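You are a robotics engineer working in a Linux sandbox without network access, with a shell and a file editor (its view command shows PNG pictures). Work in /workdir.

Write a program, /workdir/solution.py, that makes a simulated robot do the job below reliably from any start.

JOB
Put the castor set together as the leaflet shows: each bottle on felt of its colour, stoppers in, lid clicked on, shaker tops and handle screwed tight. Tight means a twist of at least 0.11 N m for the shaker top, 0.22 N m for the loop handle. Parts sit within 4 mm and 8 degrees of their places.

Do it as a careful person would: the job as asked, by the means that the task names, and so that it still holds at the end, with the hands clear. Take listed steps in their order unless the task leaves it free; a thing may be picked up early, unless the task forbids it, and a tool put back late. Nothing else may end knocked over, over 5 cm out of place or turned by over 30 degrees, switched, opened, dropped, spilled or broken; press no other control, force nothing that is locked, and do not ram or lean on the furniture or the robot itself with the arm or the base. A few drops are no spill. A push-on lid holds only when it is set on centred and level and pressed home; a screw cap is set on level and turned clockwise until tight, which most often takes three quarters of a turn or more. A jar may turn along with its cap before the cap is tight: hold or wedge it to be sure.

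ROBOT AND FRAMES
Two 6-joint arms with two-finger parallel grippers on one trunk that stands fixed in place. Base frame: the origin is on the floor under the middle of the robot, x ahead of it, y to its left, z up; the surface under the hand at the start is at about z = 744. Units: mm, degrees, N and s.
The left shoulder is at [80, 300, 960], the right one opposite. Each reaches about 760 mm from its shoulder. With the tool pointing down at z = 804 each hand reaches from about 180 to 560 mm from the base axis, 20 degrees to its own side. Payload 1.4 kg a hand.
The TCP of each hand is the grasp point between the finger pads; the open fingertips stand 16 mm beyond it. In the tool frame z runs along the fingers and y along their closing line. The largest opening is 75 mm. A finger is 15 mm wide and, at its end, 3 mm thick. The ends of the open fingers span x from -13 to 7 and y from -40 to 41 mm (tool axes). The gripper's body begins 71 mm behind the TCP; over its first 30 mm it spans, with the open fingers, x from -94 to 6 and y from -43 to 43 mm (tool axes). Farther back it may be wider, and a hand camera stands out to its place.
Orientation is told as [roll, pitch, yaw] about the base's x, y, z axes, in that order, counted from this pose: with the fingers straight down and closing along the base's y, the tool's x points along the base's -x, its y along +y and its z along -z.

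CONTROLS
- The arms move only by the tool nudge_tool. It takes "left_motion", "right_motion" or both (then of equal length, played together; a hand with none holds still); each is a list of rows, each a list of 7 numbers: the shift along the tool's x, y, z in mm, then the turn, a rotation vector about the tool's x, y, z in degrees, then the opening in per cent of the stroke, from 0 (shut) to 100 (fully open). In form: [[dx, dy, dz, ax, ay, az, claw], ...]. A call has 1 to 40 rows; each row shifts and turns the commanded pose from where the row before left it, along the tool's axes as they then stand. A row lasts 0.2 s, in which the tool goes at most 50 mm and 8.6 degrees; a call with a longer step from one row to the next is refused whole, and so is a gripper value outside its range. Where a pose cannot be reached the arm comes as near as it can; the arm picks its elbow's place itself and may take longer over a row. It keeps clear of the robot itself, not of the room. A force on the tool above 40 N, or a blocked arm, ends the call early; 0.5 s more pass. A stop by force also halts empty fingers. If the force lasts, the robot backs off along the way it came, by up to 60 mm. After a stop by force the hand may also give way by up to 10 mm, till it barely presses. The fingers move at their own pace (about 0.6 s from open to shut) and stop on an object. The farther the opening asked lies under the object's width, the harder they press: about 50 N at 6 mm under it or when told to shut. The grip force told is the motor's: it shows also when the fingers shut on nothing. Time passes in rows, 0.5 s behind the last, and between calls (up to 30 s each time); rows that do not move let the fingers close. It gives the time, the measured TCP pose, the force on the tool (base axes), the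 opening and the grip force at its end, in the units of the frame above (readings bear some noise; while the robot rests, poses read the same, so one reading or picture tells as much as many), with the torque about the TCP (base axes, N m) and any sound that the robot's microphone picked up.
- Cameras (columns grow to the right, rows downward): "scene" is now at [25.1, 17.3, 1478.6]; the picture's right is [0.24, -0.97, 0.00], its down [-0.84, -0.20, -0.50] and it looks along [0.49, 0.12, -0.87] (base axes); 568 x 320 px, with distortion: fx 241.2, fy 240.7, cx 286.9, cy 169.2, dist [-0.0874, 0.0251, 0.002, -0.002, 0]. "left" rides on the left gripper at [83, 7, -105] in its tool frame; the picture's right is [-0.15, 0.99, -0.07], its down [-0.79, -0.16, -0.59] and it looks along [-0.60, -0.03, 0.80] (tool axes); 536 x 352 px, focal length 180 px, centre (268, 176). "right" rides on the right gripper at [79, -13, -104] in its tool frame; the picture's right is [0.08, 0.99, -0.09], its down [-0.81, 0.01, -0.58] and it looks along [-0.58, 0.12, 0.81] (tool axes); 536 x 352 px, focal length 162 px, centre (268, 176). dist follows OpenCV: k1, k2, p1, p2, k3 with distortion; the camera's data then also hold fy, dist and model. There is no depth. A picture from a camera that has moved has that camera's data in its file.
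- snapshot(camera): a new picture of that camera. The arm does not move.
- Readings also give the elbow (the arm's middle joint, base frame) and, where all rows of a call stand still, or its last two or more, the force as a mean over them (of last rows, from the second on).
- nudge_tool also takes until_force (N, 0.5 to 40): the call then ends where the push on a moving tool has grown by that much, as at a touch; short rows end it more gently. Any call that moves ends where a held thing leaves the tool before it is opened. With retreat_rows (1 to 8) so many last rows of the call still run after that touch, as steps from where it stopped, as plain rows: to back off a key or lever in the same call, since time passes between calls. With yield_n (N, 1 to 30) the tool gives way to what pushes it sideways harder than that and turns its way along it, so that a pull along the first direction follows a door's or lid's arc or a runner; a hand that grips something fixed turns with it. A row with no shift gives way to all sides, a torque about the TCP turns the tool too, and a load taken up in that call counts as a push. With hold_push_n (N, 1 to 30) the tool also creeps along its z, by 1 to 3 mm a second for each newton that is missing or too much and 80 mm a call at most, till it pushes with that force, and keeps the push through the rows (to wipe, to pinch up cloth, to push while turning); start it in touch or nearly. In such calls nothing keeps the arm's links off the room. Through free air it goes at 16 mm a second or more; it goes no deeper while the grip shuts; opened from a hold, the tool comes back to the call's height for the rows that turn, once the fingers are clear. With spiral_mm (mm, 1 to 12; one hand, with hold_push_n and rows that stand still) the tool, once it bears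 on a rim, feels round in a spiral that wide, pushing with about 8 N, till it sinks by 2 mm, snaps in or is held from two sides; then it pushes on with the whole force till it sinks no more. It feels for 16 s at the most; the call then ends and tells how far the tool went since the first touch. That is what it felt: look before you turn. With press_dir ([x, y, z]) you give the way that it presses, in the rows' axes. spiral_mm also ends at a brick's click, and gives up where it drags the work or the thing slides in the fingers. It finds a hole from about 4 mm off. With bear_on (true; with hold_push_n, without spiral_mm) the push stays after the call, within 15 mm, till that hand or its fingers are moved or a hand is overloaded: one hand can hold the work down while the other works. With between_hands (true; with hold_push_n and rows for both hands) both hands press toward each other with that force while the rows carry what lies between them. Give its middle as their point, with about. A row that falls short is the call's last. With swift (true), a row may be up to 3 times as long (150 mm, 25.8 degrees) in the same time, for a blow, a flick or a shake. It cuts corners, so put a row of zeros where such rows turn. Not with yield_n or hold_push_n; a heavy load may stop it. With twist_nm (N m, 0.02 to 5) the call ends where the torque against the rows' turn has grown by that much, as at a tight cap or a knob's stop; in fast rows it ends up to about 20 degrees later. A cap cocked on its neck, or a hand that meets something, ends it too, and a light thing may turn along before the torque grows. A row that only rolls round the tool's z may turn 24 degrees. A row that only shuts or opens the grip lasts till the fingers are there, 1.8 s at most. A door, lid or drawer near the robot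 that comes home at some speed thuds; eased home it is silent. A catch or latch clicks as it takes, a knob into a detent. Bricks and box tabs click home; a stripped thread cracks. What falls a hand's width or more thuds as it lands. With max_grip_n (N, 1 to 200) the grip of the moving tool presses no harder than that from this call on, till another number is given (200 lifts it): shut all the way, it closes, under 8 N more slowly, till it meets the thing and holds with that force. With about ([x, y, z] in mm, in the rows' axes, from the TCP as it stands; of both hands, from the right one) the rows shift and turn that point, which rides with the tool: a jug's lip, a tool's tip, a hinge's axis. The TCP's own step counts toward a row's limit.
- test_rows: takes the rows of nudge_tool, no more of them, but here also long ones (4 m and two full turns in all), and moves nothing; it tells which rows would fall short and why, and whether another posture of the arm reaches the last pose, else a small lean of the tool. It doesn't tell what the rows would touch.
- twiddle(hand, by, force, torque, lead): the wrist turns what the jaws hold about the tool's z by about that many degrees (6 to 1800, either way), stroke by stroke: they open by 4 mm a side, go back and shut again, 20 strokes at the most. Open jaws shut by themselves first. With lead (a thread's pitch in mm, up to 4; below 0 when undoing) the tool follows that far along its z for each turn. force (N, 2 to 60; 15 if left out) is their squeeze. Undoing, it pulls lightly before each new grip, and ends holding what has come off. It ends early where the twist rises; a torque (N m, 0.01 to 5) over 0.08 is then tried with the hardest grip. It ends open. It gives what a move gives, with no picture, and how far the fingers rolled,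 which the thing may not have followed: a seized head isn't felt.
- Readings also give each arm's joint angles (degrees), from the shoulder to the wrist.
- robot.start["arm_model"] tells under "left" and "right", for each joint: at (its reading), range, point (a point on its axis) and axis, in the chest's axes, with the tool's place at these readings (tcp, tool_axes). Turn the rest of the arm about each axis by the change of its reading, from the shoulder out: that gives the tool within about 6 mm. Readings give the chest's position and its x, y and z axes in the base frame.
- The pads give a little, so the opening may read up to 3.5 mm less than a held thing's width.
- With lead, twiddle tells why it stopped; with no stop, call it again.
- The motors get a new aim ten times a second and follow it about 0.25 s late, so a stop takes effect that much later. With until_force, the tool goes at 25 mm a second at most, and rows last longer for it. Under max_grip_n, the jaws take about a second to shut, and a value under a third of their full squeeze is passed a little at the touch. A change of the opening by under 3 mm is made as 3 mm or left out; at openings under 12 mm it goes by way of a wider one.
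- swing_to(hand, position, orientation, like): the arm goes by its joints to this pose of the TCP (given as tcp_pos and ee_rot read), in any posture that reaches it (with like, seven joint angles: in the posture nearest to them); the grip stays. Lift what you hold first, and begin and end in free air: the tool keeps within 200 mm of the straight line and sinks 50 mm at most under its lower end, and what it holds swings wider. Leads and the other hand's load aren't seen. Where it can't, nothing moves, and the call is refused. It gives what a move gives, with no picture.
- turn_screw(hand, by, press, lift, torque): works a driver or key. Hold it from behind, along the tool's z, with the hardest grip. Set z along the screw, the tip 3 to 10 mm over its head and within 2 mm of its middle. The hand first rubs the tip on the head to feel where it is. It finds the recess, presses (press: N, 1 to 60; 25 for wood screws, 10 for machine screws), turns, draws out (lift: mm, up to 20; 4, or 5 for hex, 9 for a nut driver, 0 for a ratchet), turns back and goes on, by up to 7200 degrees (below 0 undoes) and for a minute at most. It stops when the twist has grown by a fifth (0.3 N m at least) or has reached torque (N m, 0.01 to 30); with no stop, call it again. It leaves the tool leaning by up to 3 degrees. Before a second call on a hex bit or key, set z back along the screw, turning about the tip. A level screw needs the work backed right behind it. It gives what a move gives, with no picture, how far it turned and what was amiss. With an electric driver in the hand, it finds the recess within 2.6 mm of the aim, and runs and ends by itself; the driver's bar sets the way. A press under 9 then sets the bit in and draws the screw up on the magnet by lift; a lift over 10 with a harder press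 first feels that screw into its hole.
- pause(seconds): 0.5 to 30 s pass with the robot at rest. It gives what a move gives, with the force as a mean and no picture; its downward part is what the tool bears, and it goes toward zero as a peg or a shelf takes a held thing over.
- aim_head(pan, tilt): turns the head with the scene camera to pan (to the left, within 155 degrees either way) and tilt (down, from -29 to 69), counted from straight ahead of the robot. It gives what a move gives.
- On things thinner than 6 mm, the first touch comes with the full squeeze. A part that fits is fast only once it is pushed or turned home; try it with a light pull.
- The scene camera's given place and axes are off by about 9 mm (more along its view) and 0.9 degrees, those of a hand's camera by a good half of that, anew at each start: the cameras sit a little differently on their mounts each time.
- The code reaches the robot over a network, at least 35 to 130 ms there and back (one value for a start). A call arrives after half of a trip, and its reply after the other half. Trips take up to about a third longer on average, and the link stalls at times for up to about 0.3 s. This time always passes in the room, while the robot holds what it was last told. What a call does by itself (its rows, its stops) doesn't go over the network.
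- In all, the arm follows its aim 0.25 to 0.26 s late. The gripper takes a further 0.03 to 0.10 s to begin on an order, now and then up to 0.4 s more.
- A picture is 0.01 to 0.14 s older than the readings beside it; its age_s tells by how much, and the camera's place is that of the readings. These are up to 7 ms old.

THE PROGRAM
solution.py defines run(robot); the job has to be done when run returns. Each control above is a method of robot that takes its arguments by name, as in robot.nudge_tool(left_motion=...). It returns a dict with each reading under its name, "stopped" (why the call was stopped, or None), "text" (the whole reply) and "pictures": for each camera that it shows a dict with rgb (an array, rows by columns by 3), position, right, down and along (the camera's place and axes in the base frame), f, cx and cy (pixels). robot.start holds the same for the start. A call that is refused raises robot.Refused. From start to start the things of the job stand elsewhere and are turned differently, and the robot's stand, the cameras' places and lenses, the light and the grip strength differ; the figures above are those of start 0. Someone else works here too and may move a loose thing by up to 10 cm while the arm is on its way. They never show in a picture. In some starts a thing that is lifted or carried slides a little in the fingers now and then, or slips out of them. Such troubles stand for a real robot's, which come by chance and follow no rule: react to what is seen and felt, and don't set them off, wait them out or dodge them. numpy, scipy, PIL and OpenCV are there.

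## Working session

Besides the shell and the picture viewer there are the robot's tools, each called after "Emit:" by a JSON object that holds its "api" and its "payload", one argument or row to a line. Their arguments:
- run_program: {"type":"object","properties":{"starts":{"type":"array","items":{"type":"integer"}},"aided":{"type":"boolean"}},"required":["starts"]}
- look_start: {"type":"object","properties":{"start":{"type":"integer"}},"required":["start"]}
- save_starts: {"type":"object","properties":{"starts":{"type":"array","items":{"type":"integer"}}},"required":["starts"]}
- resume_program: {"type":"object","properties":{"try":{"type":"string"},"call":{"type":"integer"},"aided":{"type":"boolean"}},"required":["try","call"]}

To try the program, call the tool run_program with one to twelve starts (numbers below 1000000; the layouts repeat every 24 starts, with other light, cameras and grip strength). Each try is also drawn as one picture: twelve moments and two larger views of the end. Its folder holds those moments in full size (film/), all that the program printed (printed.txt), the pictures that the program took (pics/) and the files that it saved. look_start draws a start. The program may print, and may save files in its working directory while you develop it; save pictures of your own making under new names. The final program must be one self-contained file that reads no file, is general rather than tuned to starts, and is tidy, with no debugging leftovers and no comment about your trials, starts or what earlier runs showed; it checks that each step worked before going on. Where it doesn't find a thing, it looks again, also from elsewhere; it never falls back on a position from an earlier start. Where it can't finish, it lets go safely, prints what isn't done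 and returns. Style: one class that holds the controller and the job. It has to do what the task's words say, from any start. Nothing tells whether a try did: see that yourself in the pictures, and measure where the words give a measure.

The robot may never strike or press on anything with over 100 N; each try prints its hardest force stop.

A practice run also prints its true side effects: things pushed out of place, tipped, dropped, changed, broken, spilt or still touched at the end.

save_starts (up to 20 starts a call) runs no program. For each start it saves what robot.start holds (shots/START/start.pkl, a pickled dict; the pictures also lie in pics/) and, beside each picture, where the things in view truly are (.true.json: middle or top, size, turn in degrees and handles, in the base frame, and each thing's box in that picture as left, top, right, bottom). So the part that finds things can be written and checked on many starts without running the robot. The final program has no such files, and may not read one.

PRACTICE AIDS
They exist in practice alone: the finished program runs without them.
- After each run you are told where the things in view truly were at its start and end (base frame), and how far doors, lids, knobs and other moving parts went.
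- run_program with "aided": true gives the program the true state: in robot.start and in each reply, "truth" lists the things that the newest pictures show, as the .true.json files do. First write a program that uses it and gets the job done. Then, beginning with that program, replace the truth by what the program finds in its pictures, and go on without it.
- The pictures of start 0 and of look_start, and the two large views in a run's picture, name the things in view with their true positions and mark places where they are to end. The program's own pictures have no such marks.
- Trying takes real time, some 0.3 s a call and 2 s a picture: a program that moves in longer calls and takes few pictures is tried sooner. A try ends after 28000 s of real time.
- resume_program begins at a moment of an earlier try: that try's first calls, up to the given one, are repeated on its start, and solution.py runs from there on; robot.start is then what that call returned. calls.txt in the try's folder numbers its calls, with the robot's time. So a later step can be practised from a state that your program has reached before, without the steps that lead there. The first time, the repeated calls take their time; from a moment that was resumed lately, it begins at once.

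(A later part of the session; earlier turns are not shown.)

```bash
cd /workdir; cat src/g_parts.py src/p_plan.py
```

```text
# ---------------------------------------------------------------- how the parts are handled

PAD = vec(-2, 0, 9)                                       # middle of the finger pads' ends, in the tool's frame
HOVER = pose_of([0, 0, -45])                              # where the hand comes from and goes to
LIFT = 25.0
NEAR_PROBES = np.vstack([np.zeros(3), circle(2.0, 0, count=6)])
WIDE_PROBES = np.vstack([np.zeros(3), circle(4.2, 0, count=12), NEAR_PROBES[1:]])
RIMS = {"stopper": 7.5, "top": 5.5, "handle": 7.5}        # how far aside a part surely stays on the rim of its seat
# pitch and travel of a thread; rows: how many rows of a stroke lie between two readings of the twist;
# press: the push (N) while turning;
# tight: the twist (N m, with a margin) that is asked for, as the mean of so many readings.
THREADS = {"top": Record(pitch=1.7, travel=5.3, rows=6, press=15, tight=0.165, readings=4),
           "handle": Record(pitch=1.3, travel=6.3, rows=3, press=2, tight=0.36, readings=1)}
IDLE_TWIST = 0.1                                          # what the arm's friction adds to a reading of the twist
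STROKE_STEP = 3.75
TRIES = 9
SNAP, THUD = "heard: snap", "heard: thud"
CLEARLY = 1.3                                             # evidence that leaves no doubt about a sighting
SET_SCORE = 0.14                                          # edge agreement from which several parts as one count as seen
ROUND = 24                                                # a round part is tried in so many turns
PARTS = {"stand": "stand", "frame": "frame", "holder": "holder", "yellow bottle": "bottle", "red bottle": "bottle",
         "blue jar": "jar", "white shaker": "shaker", "green shaker": "shaker", "handle": "handle", "lid": "lid",
         "top 1": "top", "top 2": "top", "stopper 1": "stopper", "stopper 2": "stopper"}
# What goes on what, in the leaflet's order.
STEPS = {"frame": "stand", "yellow bottle": "frame", "red bottle": "frame", "blue jar": "frame",
         "white shaker": "frame", "green shaker": "frame", "stopper 1": "yellow bottle", "stopper 2": "red bottle",
         "top 1": "white shaker", "top 2": "green shaker", "lid": "blue jar", "handle": "frame"}
BOTTLES = ("bottle", "shaker", "jar")
# Kinds that look alike are searched for together; the larger come first.
LOOKALIKES = [("frame",), ("holder",), BOTTLES, ("handle",), ("lid", "top", "stopper")]
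# symmetry: like turns about its axis; least_score: edge agreement that counts as seen; weight in N;
# tips: the fingertips' height over its foot; width: its width there; seat: its foot's height over the foot of
# what it goes on; depth: how far it goes in to get there; short: how far above that it may stop;
# press: the force (N) that sets it on.
WAYS = {kind: Record(**dict(zip("symmetry least_score weight tips width seat depth short press".split(), values)))
        for kind, values in {
            "stand": (1, 0.25, 11.0, 50, 8, 0, 0, 0, 0),
            "holder": (1, 0.3, 0, 0, 0, 0, 0, 0, 0),
            "frame": (5, 0.22, 3.5, 14, 24, 45.5, 38, 6, 4),
            "bottle": (ROUND, 0.15, 1.1, 87, 20, -29.5, 38, 3, 4),
            "shaker": (ROUND, 0.18, 1.1, 73, 24, -29.5, 38, 3, 4),
            "jar": (ROUND, 0.18, 1.1, 66, 30, -29.5, 38, 3, 4),
            "stopper": (ROUND, 0.16, 0.3, 23, 22, 89, 15, 6, 26),
            "top": (ROUND, 0.3, 0.3, 3.5, 31, 85.3, 4.7, 2.4, 4),
            "lid": (ROUND, 0.3, 0.3, 3.5, 38, 71.5, 10.5, 5, 22),
            "handle": (2, 0.28, 1.0, 53, 22, 34.2, 3.3, 1.7, 4)}.items()}


def rigid(pose):
    return pose_of(pose[:3, 3], orthonormal(pose[:3, :3]))


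def plumb(pose):
    return pose_of(pose[:3, 3], rotation(turn_between(unit(pose[:3, 2]), UP)) @ pose[:3, :3])


def lean_of(pose):
    return np.degrees(np.arctan2(length(pose[:2, 2]), pose[2, 2]))


def upright(pose):
    return lean_of(pose) < 35


def middle_of(kind, pose):
    return apply(pose, UP * SHAPES[kind].height / 2)


def spins(angles):
    return pose_of(np.zeros(3), rotation(np.multiply.outer(angles, UP)))


def lying_pose(kind):
    """How a part of scale 1 lies on its side at the origin."""
    shape = SHAPES[kind]
    height, radius, tilt = (LOOP, 9.3, 91.7) if kind == "handle" else (shape.height / 2, shape.radius, 90)
    return pose_of(UP * radius, rotation([tilt, 0, 0])) @ pose_of(-UP * height)


def leeway(force):
    """How far below a seat the readings may go while it bears the part; the arm bends under a hard push."""
    return 7 if force <= 9 else 13


def net_twists(thing):
    """The twists that were read while a part was turned, less what they read while it ran freely."""
    twists = np.array(thing.twists)
    return twists - np.median(twists[twists < 2 * IDLE_TWIST])


def grips_about(tips, tilts, azimuths):
    """Tool poses about an upright axis, by tilt and azimuth, whose fingertips reach down to a height."""
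    tilt, azimuth = box(tilts, azimuths).T
    axes = tool_axes(azimuth, tilt)
    return pose_of((tips + np.abs(axes[:, 2]) @ [8, 0, 7])[:, None] * UP - axes @ PAD, axes)


@functools.lru_cache(None)
def grip_sites(kind, scale):
    """The places by which a part can be carried: its width there, a cost, and the tool poses in the part's frame."""
    way, tilts = WAYS[kind], np.r_[-60:131:10, 35, 44, 47, 53, 56, 125].astype(float)
    azimuths = np.linspace(0, 360 / way.symmetry, round(ROUND / way.symmetry), endpoint=False)
    sites = [(way.width * scale, 0, grips_about(way.tips * scale, tilts, azimuths))]
    if kind == "handle":                                  # by its bulb, by the wall of its loop, or by its stem
        wall = 1.35 * LOOP_WIRE * scale
        ring = pose_of(UP * LOOP * scale, rotation([-90, 0, 0])) @ grips_about(
            -6.5, range(-20, 61, 10), range(0, 360, 15))
        sides = pose_of(np.outer([1, -1], [0, (LOOP_WIDTH * scale - wall) / 2, 0]))
        across = tool_axes(*box(range(0, 180, 5), (80, 90, 100)).T)
        sites = [(sites[0][0], 0, sites[0][2] @ pose_of([0, 0, -3])), (wall, 8, np.vstack(ring @ sides[:, None])),
                 (STEM_WIDTH * scale, 12, pose_of(UP * STEM * scale, across) @ pose_of([1, 0, -12]))]
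    skin, free = cKDTree(SHAPES[kind].skin * scale), []
    for width, cost, poses in sites:
        balls = gripper_balls(width + 12)
        gaps = [[(skin.query(apply(pose, balls[:, :3] + back * HOVER[:3, 3]))[0] - balls[:, 3]).min()
                 for back in (0, 0.3, 0.6)] for pose in poses]
        free.append((width, cost, poses[np.min(gaps, 1) > 2.5]))
    return free


    # ------------------------------------------------------------ choosing grips

    def rate_poses(self, arm, poses, opening, rise, obstacles):
        """The cost of each tool pose, with the hand's way to it and a rise from it; infinite where that fails."""
        paths = solve_joints(arm, np.array([poses, poses @ pose_of(HOVER[:3, 3] / 2), poses @ HOVER,
                                            shifted(poses, UP * rise)]), 3)
        paths[:, np.isnan(paths).any((0, -1))] = np.nan
        graze = (self.table + 0.5 - poses[..., 2, 3]
                 - (poses[..., 2, :3] @ np.vstack(hand_pieces(opening)[:4]).T).min(-1))
        paths[:, graze > 3] = np.nan
        room = self.clearance(arm, paths, obstacles, opening).min(0)
        spare = np.minimum(paths - arm.cal[:6] - arm.limits[:, 0], arm.limits[:, 1] - paths + arm.cal[:6]).min((0, -1))
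        tilt, roll = np.degrees([np.arctan2(-poses[..., 2, 0], -poses[..., 2, 2]), poses[..., 2, 1]])
        cost = (40 / np.clip(room, 1, 16) + 20 / np.minimum(spare, 25) + np.abs(paths[0, ..., 5]) / 120
                + ((tilt - 8) / 35) ** 2 + (roll / 12) ** 2 + 8 * np.maximum(graze, 0))
        return np.where(room > 1, cost, np.inf)

    def rate_grips(self, thing, pose, rise, symmetry, obstacles):
        """For each arm and each grip, the cost and the tool's pose of holding a part where a pose has it."""
        choices, frames = [], rigid(pose) @ spins(np.arange(symmetry) * 360 / symmetry)
        for (hand, arm), (width, risk, grips) in itertools.product(
                self.arms.items(), grip_sites(thing.kind, self.scale)):
            poses = frames[:, None] @ grips
            cost = risk + self.rate_poses(arm, poses, width + 14, rise, obstacles[hand])
            choices += [Record(arm=arm, width=width, risk=risk, tool=poses[best, i], cost=cost[best, i])
                        for i, best in enumerate(cost.argmin(0))]
        return choices

    def rate_takes(self, thing, obstacles):
        """The grips on a part where it is.  If none reaches a lying part, the fingers close on it askew and turn it."""
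        way = WAYS[thing.kind]
        takes = self.rate_grips(thing, thing.pose, LIFT, way.symmetry, obstacles)
        for skew in () if upright(thing.pose) else (-12, 12, -24, 24):
            if all(take.cost == np.inf for take in takes):
                pose = turned(thing.pose, UP * skew, apply(thing.pose, UP * (way.tips + 10)))
                takes = self.rate_grips(thing, pose, LIFT, way.symmetry, obstacles)
                for take in takes:
                    take.cost = np.inf if take.risk else take.cost
        return takes

    def resting_poses(self, thing):
        """Poses on free parts of the table, handy for the arms, in which a part can be set down."""
        lying = not upright(thing.pose) or thing.kind == "handle"
        size = max(thing.shape.radius, lying * thing.shape.height / 2) * self.scale
        spots = free_spots(self.table_spots(15), [self.leaflet, *map(skin_now, self.known(thing))], size + 20)
        spots = spots[gaps_to(spots, self.ground) < TABLE_MARGIN - size]
        gaps = cKDTree(np.vstack([skin_now(x)[:, :2] for x in self.known(thing)])).query(spots[:, :2])[0] - size
        far = np.array([length(spots[:, :2] - arm.points[0, :2]) for arm in self.arms.values()])
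        poses = [] if thing.kind == "handle" else [np.eye(4)]
        poses += list(spins(np.arange(0.0, 360, 45)) @ lying_pose(thing.kind)) * lying
        poses = [np.diag([self.scale] * 3 + [1]) @ shifted(p, -middle_of(thing.kind, p) * [1, 1, 0]) for p in poses]
        chosen = {i for reach in (*far, far.max(0))
                  for i in peaks(spots, 2 * np.minimum(gaps, 70) - np.abs(reach - 380), 2, 70)}
        return [shifted(pose, spots[i]) for i in sorted(chosen) for pose in poses]

    def plan_carry(self, thing, goal, early=False):
        """The first leg of the best way to bring a part to its goal: take, put and the part's pose then.

        Where no grip serves both ends well, the part is set down on the way and taken anew.
        An early leg is made while the stand is empty, and ends where the filled stand will not be in the way.
        """
        way, stops = WAYS[thing.kind], [thing.pose, goal]
        now, obstacles = ({hand: self.obstacles(arm, thing, more=more) for hand, arm in self.arms.items()}
                          for more in ([], self.filling() if early else []))
        choices = [self.rate_takes(thing, now),
                   self.rate_grips(thing, goal, way.depth + LIFT, ROUND if thing.kind == "handle" else way.symmetry,
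                                   obstacles if thing.kind == "handle" else now)]
        if early or (min(take.cost + 2 * put.cost for take, put in zip(*choices))
                     > 2 * min(put.cost for put in choices[1]) + 12):
            stops += self.resting_poses(thing)
            choices += [self.rate_grips(thing, pose, LIFT, way.symmetry, obstacles) for pose in stops[2:]]
        costs = np.array([[choice.cost for choice in row] for row in choices])
        costs[1] = 2 * costs[1] + [6 * choice.risk for choice in choices[1]]
        if thing.kind == "handle":                        # under a hand that leans back, the camera loses its foot
            costs[1] += [14 * (choice.tool[2, 0] > 0.4) for choice in choices[1]]
        costs[0] += self.random.uniform(0, 2 * max(thing.tries - 2, 0), costs.shape[1])   # late tries vary the grip
        legs = np.array([(row + costs).min(1) for row in costs]) + 3
        if early:
            legs[0, 1] = legs[1, 0] = np.inf
        stop = dijkstra(legs, indices=1, return_predecessors=True)[1][0]
        if stop < 0:
            raise RuntimeError("no grip brings the %s to its place" % thing.name)
        grip = (costs[0] + costs[stop]).argmin()
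        return choices[0][grip], choices[stop][grip], stops[stop]

    def filling(self):
        """The surfaces of the five bottles once they are in the stand."""
        return [apply(self.goal_of(self.things[name]), SHAPES["bottle"].skin)
                for name in STEPS if name.split()[0] in SEATS]

    def will_be_hidden(self, thing):
        """Whether a part will be much harder to take when the stand is filled."""
        now, later = (min(choice.cost for choice in self.rate_grips(
            thing, thing.pose, LIFT, WAYS[thing.kind].symmetry,
            {hand: self.obstacles(arm, *self.known(self.things["holder"]), more=more)
             for hand, arm in self.arms.items()}))
            for more in ([], self.filling()))
        return later > now + 8

    def plan_stroke(self, thing):
        """The best grip on a part that has been set on, and how far it can be turned clockwise from there."""
        step, tilts, plans = 7.5, np.arange(0.0, 91, 10), []
        turns = np.arange(0, 360, step)
        if thing.kind == "handle":                        # by the loop's faces or across it
            tips, widths = LOOP * self.scale - 8, {0: LOOP_WIRE, 90: LOOP_WIDTH, 180: LOOP_WIRE, 270: LOOP_WIDTH}
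        elif thing.kind == "lid":                         # by the knob, so that the fingertips bear on the dome
            tips, widths = KNOB * self.scale, dict.fromkeys(turns, KNOB_WIDTH)
        else:                                             # a top now has free air under its rim
            tips = -2 if thing.kind == "top" else WAYS[thing.kind].tips * self.scale
            widths = dict.fromkeys(turns, WAYS[thing.kind].width)
        frame = pose_of(thing.pose[:3, 3], rotation(UP * heading(thing.pose[:3, 0])))
        poses = (frame @ grips_about(tips, tilts, -turns)).reshape(len(tilts), -1, 4, 4)
        for arm, width in itertools.product(self.arms.values(), set(widths.values())):
            costs = self.rate_poses(arm, poses, width * self.scale + 14, 0, self.obstacles(arm, thing))
            for i, j in zip(*np.nonzero(costs < np.inf)):
                if widths.get(turns[j]) == width:
                    worth = (turns if thing.kind in THREADS else 1) / (np.maximum.accumulate(np.roll(costs[i], -j)) + 6)
                    plans.append(Record(arm=arm, width=width * self.scale, tool=poses[i, j],
                                        turn=turns[worth.argmax()], worth=worth.max()))
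        if not any(plan.worth for plan in plans):
            raise RuntimeError("no grip fastens the %s" % thing.name)
        return max(plans, key=lambda plan: plan.worth)

    def ring_of(self, thing):
        """The middle of the ring that holds a bottle, or the bottle of a cap; None for other parts."""
        for name in (thing.name, STEPS[thing.name]):
            if name.split()[0] in SEATS:
                return apply(self.goal_of(self.things[name]), UP * 33)
        return None

    def goal_of(self, thing):
        """The pose in which a part is set on what it goes on."""
        base = self.things[STEPS[thing.name]]
        base = base.pose if base.done or base.name not in STEPS else self.goal_of(base)
        yaw = heading(self.things["stand"].pose[:3, 0])   # the felts tell which of the frame's like rings is meant
        axes = rotation(UP * (yaw + wrap(heading(base[:3, 0]) - yaw, 72))) * self.scale
        return pose_of(base[:3, 3] + axes @ (SEATS.get(thing.name.split()[0], 0) + UP * WAYS[thing.kind].seat), axes)
```

```bash
cd /workdir; cat src/q_hand.py src/r_fasten.py src/s_job.py src/z_run.py
```

```text
    # ------------------------------------------------------------ taking and setting down

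    def grasp(self, arm, thing, tool, width):
        """Brings a hovering hand to a tool pose and closes it on a part of that width."""
        for back, within in ((22, 2.5), (0, 1.5)):
            pose = tool @ pose_of([0, 0, -back])
            self.glide(arm, pose, 6)
            if (length(apply(tool_now(arm), PAD) - apply(pose, PAD)) > 16
                    or length(self.settle(arm, pose, within=within, tries=4)[:3]) > 3 * within):
                raise RuntimeError("the hand does not get to the %s" % thing.name)
        self.bear(arm, still=0)
        self.set_claw(arm, 0)
        if abs(arm.opening + 1 - width) > 4.5:
            self.set_claw(arm, max(width, arm.opening) + 15)
            raise RuntimeError("the fingers missed the %s" % thing.name)

    def seize(self, thing, choice):
        """Grips a part where it is known to be; returns the arm."""
        choice.arm.claw = min(choice.width + 15, FULL_OPENING)
        self.travel(choice.arm, choice.tool @ HOVER)
        self.grasp(choice.arm, thing, choice.tool, choice.width)
        return choice.arm

    def take(self, thing, choice):
        """Lifts a part, after making sure where it is."""
        arm, grip = choice.arm, inverse(rigid(thing.pose)) @ choice.tool
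        arm.claw = min(choice.width + 15, FULL_OPENING)
        if not self.refit(self.inspect(arm, apply(choice.tool, PAD), choice.tool @ HOVER), thing):
            self.lose(thing)
        tool = rigid(thing.pose) @ grip                   # the hand follows the part's place and heading only
        turn = turn_of(tool[:3, :3] @ choice.tool[:3, :3].T)
        self.grasp(arm, thing, turned(tool, -turn * [1, 1, 0], apply(tool, PAD)), choice.width)
        grip = inverse(tool_now(arm)) @ thing.pose
        axis = unit(grip[:3, 2])
        between = grip[:3, 3] + axis * (axis @ (PAD - grip[:3, 3]))
        if abs(axis[1]) < 0.5 and abs(between[1]) < 10:   # the pads centre and straighten what they close on
            grip = shifted(turned(grip, turn_between(axis, unit(axis * [1, 0, 1])), between), [0, -between[1], 0])
        arm.held, arm.grip, arm.width = thing, grip, arm.opening
        self.sounds, thing.twists, thing.fast = "", [IDLE_TWIST] * 4, False
        expect_weight(arm, WAYS[thing.kind].weight * self.scale ** 3)
        tool = tool_now(arm)
        self.glide(arm, shifted(tool, UP * LIFT), 6)
        if tool_now(arm)[2, 3] < tool[2, 3] + LIFT / 3:
            self.glide(arm, tool, 6, free=False)
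            self.release(arm)
            raise RuntimeError("the %s does not come free" % thing.name)
        self.check_grip(arm, [self.look(arm)])

    def carried(self, arm):
        """The pose of the held part."""
        arm.held.pose = tool_now(arm) @ arm.grip
        return arm.held.pose

    def check_grip(self, arm, views, doubted=False):
        arm.grip = fit_in_hand(views, arm.held.kind, arm.grip, doubted).pose
        if abs(arm.opening - arm.width) > 6:
            raise RuntimeError("the %s has shifted in the fingers" % arm.held.name)

    def check_swing(self, arm):
        """Returns whether a held part has swung in the fingers.

        The hand's own camera cannot tell that from a slide, so the other hand looks from the side.
        """
        thing, other, tool = arm.held, self.arms[OTHER[arm.hand]], tool_now(arm)
        middle = middle_of(thing.kind, self.carried(arm))
        stops = self.viewpoints(other, middle, joints_now(other), 2, 50 + thing.shape.height / 2,
                                self.floor(arm) - 20, tool[:3, 1])
        views = self.visit(other, stops)
        self.park(other)
        if not views:
            return False
        axes, slide, lean, roll = grip_freedom(thing.kind, arm.grip)
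        covers = self.around(middle) + [Record(shape=Record(pieces=hand_pieces(arm.opening)), pose=tool)]
        steady, swung = (fit_shape(views, thing.shape, thing.pose, reach, covers, apply(tool, PAD),
                                   tool[:3, :3] @ axes, 0.01)
                         for reach in ([5, 5, min(slide, 10)], [8, 5, min(slide, 12), lean, 20, roll]))
        if swung.score < 1.1 * steady.score + 0.02 or length(swung.step[3:6]) < 3:
            return False
        shift = swung.step[:3] - np.clip(swung.step[:3], -1.5, 1.5)   # the two arms disagree by about that much
        arm.grip = shifted(turned(arm.grip, axes @ swung.step[3:6], PAD), axes @ shift * [1, 0, 1])
        return True

    def tool_for(self, arm, goal, tool):
        """The tool pose near a planned one that gives the held part the goal's place and axis."""
        pose = tool @ arm.grip
        tool = turned(tool, turn_between(unit(pose[:3, 2]), unit(goal[:3, 2])), pose[:3, 3])
        if arm.held.kind == "frame":
            tool = turned(tool, UP * wrap(heading(goal[:3, 0]) - heading((tool @ arm.grip)[:3, 0]), 72), pose[:3, 3])
        return shifted(tool, goal[:3, 3] - pose[:3, 3])

    def lower(self, arm, tool, force):
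        """Goes down towards a tool pose until something bears that force; returns the height that is left."""
        left = tool_now(arm)[2, 3] - tool[2, 3]
        while left > 9 and force < 5:
            self.glide(arm, shifted(tool, UP * (left - 7)), 4, free=False, still=0)
            before, left = left, tool_now(arm)[2, 3] - tool[2, 3]
            if before - left < 2:
                break
        return self.press(arm, tool, force)

    def probe(self, arm, tool, depth, force):
        """Sets the held part just over a seat of that depth and lowers it; returns the height that is left."""
        q = solve_joints(arm, shifted(tool, UP * depth), -3)
        if np.isnan(q[0]):
            raise RuntimeError("a pose is out of reach")
        q[1] += 3.5 / tool_jacobian(arm, q)[2, 1]
        above = tool_at(arm, q)
        self.glide(arm, shifted(above, UP * 4), 5)
        self.settle(arm, above, arm.grip[:3, 3], 0.6, fresh=True)
        self.carried(arm)
        self.dip(arm, tool_now(arm)[2, 3] - tool[2, 3] - depth + 3)
        left, lowest = self.lower(arm, tool, min(force, 9)), -leeway(9)
        if force > 9 and lowest < left < depth - 2.5:
            left, lowest = self.press(arm, tool, force, 9), -leeway(force)
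        beside = left < lowest or length(apply(tool_now(arm), PAD)[:2] - apply(tool, PAD)[:2]) > 7.5
        self.bear(arm)
        return depth if beside else left

    def find_felt(self, arm, tool):
        """Moves a bottle that stands on the rim of its felt around the column; the frame turns along."""
        frame, way = self.things["frame"], WAYS[arm.held.kind]
        askew = wrap(heading(frame.pose[:3, 0]) - heading(self.things["stand"].pose[:3, 0]), 72)
        for pose in frame.pose @ spins(vec(-3, 3, -6, 6, 0) * np.copysign(1, askew)):
            frame.pose = pose
            if self.probe(arm, self.tool_for(arm, self.goal_of(arm.held), tool), 5, way.press) < way.short:
                return True
        return False

    def insert(self, arm, tool, offsets):
        """Lowers the held part into its seat; where it catches on the rim, it is tried a little to each side."""
        thing, way = arm.held, WAYS[arm.held.kind]
        depth = way.depth * self.scale
        if thing.kind in RIMS:                            # touch tells the rim's height better than the pictures do
            aside = RIMS[thing.kind] * tool[:3, 1]
            tool = shifted(tool, UP * (self.probe(arm, shifted(tool, aside), depth, min(way.press, 5)) - depth))
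        for offset in offsets:
            left = self.probe(arm, shifted(tool, offset), depth, way.press)
            if left < way.short * self.scale:
                if thing.kind not in THREADS or self.start_thread(arm, thing):
                    return True
            elif thing.kind in BOTTLES and left < 10:
                return self.find_felt(arm, tool) or offsets is WIDE_PROBES
        return False

    def seat(self, arm, planned):
        """Puts the held part on what it goes on, after a close look at both."""
        thing = arm.held
        base, depth = self.things[STEPS[thing.name]], WAYS[thing.kind].depth * self.scale
        for offsets in (NEAR_PROBES, WIDE_PROBES):
            goal = self.goal_of(thing)
            over = shifted(self.tool_for(arm, goal, planned), UP * (depth + LIFT - 5))
            views = self.inspect(arm, goal[:3, 3] + UP * depth, over)
            self.check_grip(arm, views, self.check_swing(arm) or offsets is WIDE_PROBES)
            self.refit_base(views, base)
            if self.insert(arm, self.tool_for(arm, self.goal_of(thing), planned), offsets):
                self.release(arm)
                thing.pose = pose_of(self.goal_of(thing)[:3, 3], plumb(thing.pose)[:3, :3])
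                return
            self.glide(arm, over)
        raise RuntimeError("the %s does not go into its seat" % thing.name)

    def release(self, arm):
        """Opens the hand and draws it back."""
        if arm.held:
            self.carried(arm)
        expect_weight(arm, 0)
        self.sounds = self.sounds.replace(THUD, "")
        self.bear(arm, still=0)
        self.set_claw(arm, arm.opening + 13)
        arm.held = None
        self.glide(arm, tool_now(arm) @ HOVER)

    def carry(self, thing, early=False):
        """Brings a part to its place, or to where it can be taken anew on the way there."""
        goal = self.goal_of(thing)
        take, put, stop = self.plan_carry(thing, goal, early)
        arm = take.arm
        self.take(thing, take)
        if stop is goal:
            self.seat(arm, put.tool)
        else:
            self.set_down(arm, self.tool_for(arm, stop, put.tool))
        self.review(arm, thing)

    def put_away(self, arm):
        """Sets what a hand holds on a free part of the table."""
        thing = arm.held
        self.carried(arm)
        rests = np.array([rigid(pose) for pose in self.resting_poses(thing)]).reshape(-1, 1, 4, 4)
        tools = (rests @ spins(np.arange(ROUND) * 360 / ROUND) @ inverse(rigid(arm.grip))).reshape(-1, 4, 4)
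        costs = self.rate_poses(arm, tools, arm.opening + 13, LIFT, self.obstacles(arm))
        if not (costs < np.inf).any():
            raise RuntimeError("there is no free place for the %s" % thing.name)
        self.set_down(arm, tools[costs.argmin()])

    def set_down(self, arm, tool):
        self.travel(arm, shifted(tool, UP * (LIFT - 5)))
        self.lower(arm, tool, 3)
        thing = arm.held
        self.release(arm)
        thing.pose[2, 3] = (tool @ arm.grip)[2, 3]
        if upright(thing.pose):
            thing.pose = plumb(thing.pose)

    def straighten(self, thing):
        """Rights a bottle that leans in its ring; it is taken by its topmost part."""
        obstacles = {hand: self.obstacles(arm, thing, self.things[STEPS[thing.name]])
                     for hand, arm in self.arms.items()}
        choice = min(self.rate_grips(thing, thing.pose, 0, ROUND, obstacles), key=lambda choice: choice.cost)
        if choice.cost == np.inf:
            raise RuntimeError("no grip rights the %s" % thing.name)
        arm = self.seize(thing, choice)
        change = turned(np.eye(4), turn_between(unit(thing.pose[:3, 2]), UP), self.ring_of(thing))
        self.glide(arm, change @ tool_now(arm), 4, free=False)
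        self.release(arm)
        thing.pose = change @ thing.pose
        self.review(arm, thing)

    def review(self, arm, thing):
        """Sees where a part that was let go has come to rest."""
        if THUD in self.sounds:
            self.lose(thing, "has fallen")
        stops = self.viewpoints(arm, middle_of(thing.kind, thing.pose), joints_now(arm), 1, 60 + thing.shape.height / 2)
        views = [self.look(arm)] + self.visit(arm, stops)
        if not self.refit(views, thing):
            self.lose(thing)

    # ------------------------------------------------------------ fastening

    def arc(self, arm, thing, turn):
        """Tool poses, one per row, that turn a part clockwise about its upright axis."""
        return turned(tool_now(arm), np.multiply.outer(np.arange(0, turn + 1, STROKE_STEP), -UP), thing.pose[:3, 3])

    def start_thread(self, arm, thing):
        """Turns a part that has just been set on as far as the grip allows.  Returns whether it can be let go."""
        self.carried(arm)
        poses = self.arc(arm, thing, 200)
        costs = self.rate_poses(arm, poses, arm.opening + 13, 0, self.obstacles(arm))
        path = solve_joints(arm, poses[:max(np.cumprod(costs < max(15, costs[0] + 2)).sum(), 1)], -3)
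        self.follow(arm, path, 1, 6, False)
        if thing.kind != "handle":
            return True
        tool = tool_now(arm)                              # the handle would topple unless a light pull shows it fast
        self.glide(arm, shifted(tool, UP * 12), 4, free=False)
        thing.fast = tool_now(arm)[2, 3] < tool[2, 3] + 5
        if thing.fast:
            self.glide(arm, tool, 4, free=False)
        else:
            self.follow(arm, path[::-1] + joints_now(arm) - path[-1])
        return thing.fast

    def rethread(self, arm, thing):
        """Lifts a gripped top that has slid down past its thread, and sets it on again."""
        tool = tool_now(arm)
        self.glide(arm, shifted(tool, UP * 9), 3, free=False)
        thing.pose[2, 3] += self.press(arm, tool, WAYS[thing.kind].press)

    def stroke(self, arm, thing, turn):
        """Turns a gripped part clockwise.  Pressing down, harder as it tightens, keeps a shaker from turning along."""
        thread, poses = THREADS[thing.kind], self.arc(arm, thing, turn)
        path = [q for q in solve_joints(arm, poses[1:], -3) if not np.isnan(q[0])]
        self.bear(arm, thread.press)
        while path and not self.is_home(thing):
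            snug = net_twists(thing) > 0.1
            rows = thread.rows // 2 if snug[-2:].any() else thread.rows
            if not self.follow(arm, path[:rows], 1, thread.press * min(1 + snug.sum() / 20, 1.4), False):
                break
            path = path[rows:]
            thing.twists.append(self.reading[arm.hand + "_wrist_torque"][2])
        turn = wrap(heading(poses[0, :3, 1]) - heading(tool_now(arm)[:3, 1]) - turn / 2) + turn / 2
        thing.pose = shifted(turned(thing.pose, -UP * turn, thing.pose[:3, 3]),
                             -UP * thread.pitch * self.scale * turn / 360)

    def screw(self, thing):
        """Turns a part stroke by stroke until it is tight, or until it has had more turns than its thread holds."""
        thread, seat = THREADS[thing.kind], self.goal_of(thing)[:3, 3]
        left = 1.4 * 360 * thread.travel / thread.pitch
        while left > 0 and not self.is_home(thing):
            thing.pose[:3, 3] = np.clip(thing.pose[:3, 3], seat - UP * thread.travel * self.scale, seat)
            plan = self.plan_stroke(thing)
            arm = self.seize(thing, plan)
            self.stroke(arm, thing, plan.turn)
            left -= plan.turn
            if left <= 0 and thing.kind == "top" and not self.is_home(thing):
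                self.rethread(arm, thing)
            self.release(arm)
        if not self.is_home(thing):
            thing.tries += 2
            raise RuntimeError("the %s does not get tight" % thing.name)

    def is_home(self, thing):
        if thing.kind in THREADS:
            return net_twists(thing)[-THREADS[thing.kind].readings:].mean() > THREADS[thing.kind].tight
        if thing.kind == "lid":
            return SNAP in self.sounds
        return thing.pose[2, 3] < self.goal_of(thing)[2, 3] + 2.5

    def push_home(self, thing):
        for force in (28, 34):
            if not self.is_home(thing):
                arm = self.seize(thing, self.plan_stroke(thing))
                self.press(arm, shifted(tool_now(arm), UP * (self.goal_of(thing) - thing.pose)[2, 3]), force)
                self.release(arm)
                self.review(arm, thing)
        if not self.is_home(thing):
            raise RuntimeError("the %s does not go home" % thing.name)

    # ------------------------------------------------------------ the job

    def in_place(self, thing):
        off = (thing.pose - self.goal_of(thing))[:3, 3]
        return (upright(thing.pose) and length(off[:2]) < (12 if thing.fast else 6)
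                and -14 < off[2] < (10 if thing.kind == "stopper" else 5))

    def advance(self, thing):
        """Takes a step on from whatever state its part is in."""
        for part in [self.things["stand"], thing] + [part for part in self.lost() if not part.tries]:
            if part.pose is None:
                part.tries = max(part.tries, 1)
                self.search(part)
        for arm in self.arms.values():
            if arm.held:
                self.put_away(arm)
        for part in self.known() if thing.kind == "frame" and thing.tries < 4 else ():
            if part.kind in ("stopper", "top", "lid", "handle") and self.will_be_hidden(part):
                self.carry(part, early=True)
        if upright(thing.pose) and lean_of(thing.pose) > 7 and self.ring_of(thing) is not None:
            self.straighten(thing)
        if not self.in_place(thing):
            self.carry(thing)
        if self.in_place(thing):
            if thing.kind in THREADS and not self.is_home(thing):
                self.screw(thing)
            elif thing.kind in ("stopper", "lid") and not thing.fast:
                self.push_home(thing)
            thing.fast = thing.done = True

    def get_clear(self, arm):
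        """Takes a hand out from between the things after a mishap."""
        tool = tool_now(arm)
        if self.clearance(arm, joints_now(arm)[None], self.obstacles(arm), arm.opening, cargo_of(arm))[0] < 10:
            with contextlib.suppress(*self.mishaps):
                if arm.held:
                    self.glide(arm, shifted(tool, UP * LIFT), 5)
                else:
                    self.release(arm)

    def assemble(self):
        """Does the steps that are still open in the leaflet's order, each in several tries if need be."""
        while True:
            thing = next((thing for thing in self.undone() if thing.tries < TRIES
                          and (thing.kind == "frame" or self.things[STEPS[thing.name]].done)), None)
            if thing is None:
                return
            thing.tries += 1
            try:
                self.advance(thing)
            except self.mishaps as mishap:
                print("Trying again: %s." % mishap)
                for arm in self.arms.values():
                    self.get_clear(arm)
                if thing.pose is not None and all(arm.held is not thing for arm in self.arms.values()):
                    self.forget(thing)

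    def undone(self):
        return [self.things[name] for name in STEPS if not self.things[name].done]

    def check_set(self):
        """Looks the whole set over; a topmost part that is not seen in its place is open again."""
        views = self.views_about(self.things["stand"].pose[:3, 3])
        self.follow_stand(views)
        for thing in self.known():
            if thing.done and thing.name not in STEPS.values():
                if not (self.refit(views, thing, False) and self.in_place(thing)):
                    self.forget(thing)

    def withdraw(self):
        """Sets down whatever is still held and takes both arms away from the table."""
        for arm, action in itertools.product(self.arms.values(), (self.put_away, self.park)):
            with contextlib.suppress(*self.mishaps):
                if arm.held or action == self.park:
                    action(arm)

    def run(self):
        try:
            self.survey()
            self.take_stock()
            self.assemble()
            if not self.undone():
                self.check_set()
                self.assemble()
        except self.mishaps as failure:
            print("Giving up: %s." % failure)
        self.withdraw()
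        names = [thing.name for thing in self.undone()]
        print("Not done: %s." % ", ".join(names) if names else "The castor set is assembled.")


def run(robot):
    CastorJob(robot).run()
```

```bash
cd /workdir; cat dev/a57.py dev/a58.py; cat src/d_shapes.py
```

```text
from scene import *
if sys.argv[1]=='a':
    V=seen('039_start33');C=calls('039_start33');p=None
    for n,v in V.items():
        x=[x for x in v.truth if x['name']=='castor stand']
        if x and (x[0]['centre'],x[0]['yaw'])!=p: p=(x[0]['centre'],x[0]['yaw']);print(n,p,v.poses['stand'][:2,3].round())
else:
  for xy,dy in(((762,-237),37),((762,-237),60),((780,-250),20)):
    s=upto(1,'handle');h=s.things['handle'];m=middle_of('handle',h.pose);h.pose=shifted(turned(h.pose,UP*dy,m),vec(*xy,m[2])-m)
    O={k:s.obstacles(a,h) for k,a in s.arms.items()}
    for skew in(0,-12,12,-24,24,-36,36):
        c=sorted(s.rate_grips(h,turned(h.pose,UP*skew,apply(h.pose,UP*63)),LIFT,2,O),key=lambda c:c.cost)
        if c[0].cost<1e9: print(xy,dy,skew,sum(x.cost<1e9 for x in c),[(x.arm.hand,round(x.width),tilt(x.tool),round(x.cost)) for x in c[:3] if x.cost<1e9])
    print('axis heading',heading(h.pose[:3,2]))
from scene import *
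s=upto(1,'handle');a=s.arms['right'];print(a.limits.T)
for t in(20,30,40,50,60,70):
    o=[]
    for side in(0,25,50,75,90):
        r=np.arange(560,780,5.);P=np.array([pose_of(a.points[0]*[1,1,0]+vec(x,0,s.table))@grips_about(1,[t],[-side])[0] for x in r])
        c=s.rate_poses(a,P,36,LIFT,cKDTree([[0,0,0]]));o.append(r[c<1e9].max(initial=0))
    print('tilt',t,o)
h=s.things['handle'];m=middle_of('handle',h.pose);h.pose=shifted(turned(h.pose,UP*37,m),vec(762,-237,m[2])-m)
for z in(6,35,63,112): print(z,length((apply(h.pose,UP*z)-a.points[0])[:2]))
# ---------------------------------------------------------------- the parts' shapes
# A shape has convex pieces, which fill its space; its outline is drawn from solids and wires.

MAP_STEP = 2.0
WORK_AREA = ((210, -520), (830, 660))
SEARCH_AREA = ((186, -620), (850, 760))                   # where a part may get to when it is moved or dropped
MOVE_AREA = ((-111, -111), (111, 111))                    # how far the stand may be pushed
LEAFLET = (420, 315)
TABLE_DEPTH = 450.0                                       # how far the table may reach in front of the leaflet
TABLE_MARGIN = 20.0                                       # how far it surely reaches beyond the things on it
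LOOP, LOOP_WIDTH, LOOP_WIRE = 112.0, 51.2, 7.6            # the handle's loop: height of its middle, and size
STEM, STEM_WIDTH = 35.0, 12.5                             # the handle's stem
KNOB, KNOB_WIDTH = 21.5, 13.0                             # the lid's knob
SOCKETS = (vec(-70, 0, 0), vec(-10, 0, 0))
SEATS = {name: 55 * bearing(72.0 * i) for i, name in enumerate(("yellow", "red", "white", "blue", "green"))}


def circle(radius, z, centre=(0, 0, 0), count=24):
    return bearing(np.arange(count) * 360 / count) * radius + UP * z + centre


def hoop(section, centre=(0, 0, 0), count=48):
    """A round wire whose cross-section has the given (radius, height) corners."""
    return np.stack([circle(r, z, centre, count) for r, z in section], 1)


def hoop_pieces(wire):
    return [np.vstack([wire[i - 4], wire[i]]) for i in range(0, len(wire), 4)]


def lathe(profile, centre=(0, 0, 0)):
    """Convex pieces of a turned body; the profile lists (radius, height) from the foot up."""
    return [np.vstack([circle(*low, centre), circle(*high, centre)]) for low, high in zip(profile, profile[1:])]


def box(*spans):
    return np.array(list(itertools.product(*spans)), float)


def spread(area, step, z):
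    """A level grid over an area given by its lower and upper corner."""
    return box(*[np.arange(low, high + 1e-6, step) for low, high in zip(*area)], [z])


def skin_of(pieces, spacing=3.0):
    """Points that cover the surface of convex pieces."""
    points = []
    for piece in pieces:
        for corners in piece[ConvexHull(piece, qhull_options="QJ").simplices]:
            n = int(length(corners - np.roll(corners, 1, 0)).max() / spacing) + 1
            a, b = np.triu_indices(n + 1)
            points.append(np.c_[a, b - a, n - b] @ corners / n)
    return thinned(np.vstack(points), spacing)


def thinned(points, spacing):
    return points[np.unique(np.floor(points / spacing) @ [1, 1e3, 1e6], return_index=True)[1]]


def make_shape(profile, wires=(), more=(), solids=None):
    pieces = lathe(profile) + list(more)
    skin = skin_of(pieces)
    return Record(pieces=pieces, solids=lathe(profile) if solids is None else solids, wires=list(wires), skin=skin,
                  profile=np.array(profile, float), height=skin[:, 2].max(), radius=length(skin[:, :2]).max())


def joined(shapes, poses):
    """The outline of several shapes as one."""
    return Record(solids=[apply(pose, solid) for shape, pose in zip(shapes, poses) for solid in shape.solids],
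                  wires=[apply(pose, wire) for shape, pose in zip(shapes, poses) for wire in shape.wires])


def frame_shape():
    rings = [hoop([(20.3, 0), (20.3, 7.2), (24.2, 8.7), (24.2, 0)], seat) for seat in SEATS.values()]
    tops = [ring[:, 1:3] for ring in rings]
    spokes = [np.linspace(seat * 0.26, seat * 0.55, 8)[:, None] + np.cross(UP, unit(seat)) * [[3.2], [-3.2]] + UP * 7
              for seat in SEATS.values()]
    return make_shape([(13.5, 0), (13.5, 8), (11.7, 16), (12, 27.3)], tops + spokes + [hoop([(4.5, 26)], count=16),
                      hoop([(12, 27)], count=24)], [piece for ring in rings for piece in hoop_pieces(ring)])


def stand_shape():
    column = [(14, 15), (7, 26), (10, 34), (8, 39), (12, 43), (12, 45), (3.8, 45.1), (3.8, 83)]
    plate = [(90, 0), (90, 7), (85, 15)]
    felts = [hoop([(19.5, 20.7)], seat) for seat in SEATS.values()]
    rims = [lathe([(23.5, 15), (22, 23)], seat)[0] for seat in SEATS.values()]
    return make_shape(column, felts + [hoop(plate[1:], count=96)], lathe(plate) + rims, lathe(column)[-3:])


def holder_shape():
    board = box((-100, 100), (-30, 30), (0, 12))
    sockets = [lathe([(11, 12), (11, 28)], at)[0] for at in SOCKETS]
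    return make_shape([(1, 0), (1, 12)], [hoop([(6.8, 28)], at, 32) for at in SOCKETS],
                      [board, box((57, 63), (-3, 3), (12, 22))] + sockets, [board[1::2]])


def handle_shape():
    section = circle(LOOP_WIRE / 2, 0, count=8)[:, :2] + [(LOOP_WIDTH - LOOP_WIRE) / 2, 0]
    loop = hoop(section)[..., [0, 2, 1]] + UP * LOOP
    return make_shape([(12, 0), (12, 13), (7, 16), (6, 48), (11, 58), (11, 69), (5.5, 80), (4.5, 88)], [loop],
                      hoop_pieces(loop))


SHAPES = {
    "stand": stand_shape(),
    "frame": frame_shape(),
    "bottle": make_shape([(19, 0), (19, 58), (10, 86), (10, 104)], [hoop([(6.5, 104)])]),
    "shaker": make_shape([(19, 0), (19, 60), (12, 72), (12, 90)], [hoop([(8.5, 90)])]),
    "jar": make_shape([(19, 0), (19, 60), (15, 65), (15, 82)], [hoop([(12, 82)])]),
    "stopper": make_shape([(6, 0), (6.5, 14), (9.8, 15), (9.8, 19), (7, 22), (11, 27), (10.5, 38), (4.5, 45)]),
    "top": make_shape([(15.7, 0), (15.5, 13), (14.3, 17), (11, 20.5), (6, 23)]),
    "lid": make_shape([(19, 0), (18.5, 13.5), (15, 18), (3, 22), (6.5, 27.5), (2.5, 33)], [hoop([(18.3, 13.5)])]),
    "handle": handle_shape(),
    "holder": holder_shape(),
}
```

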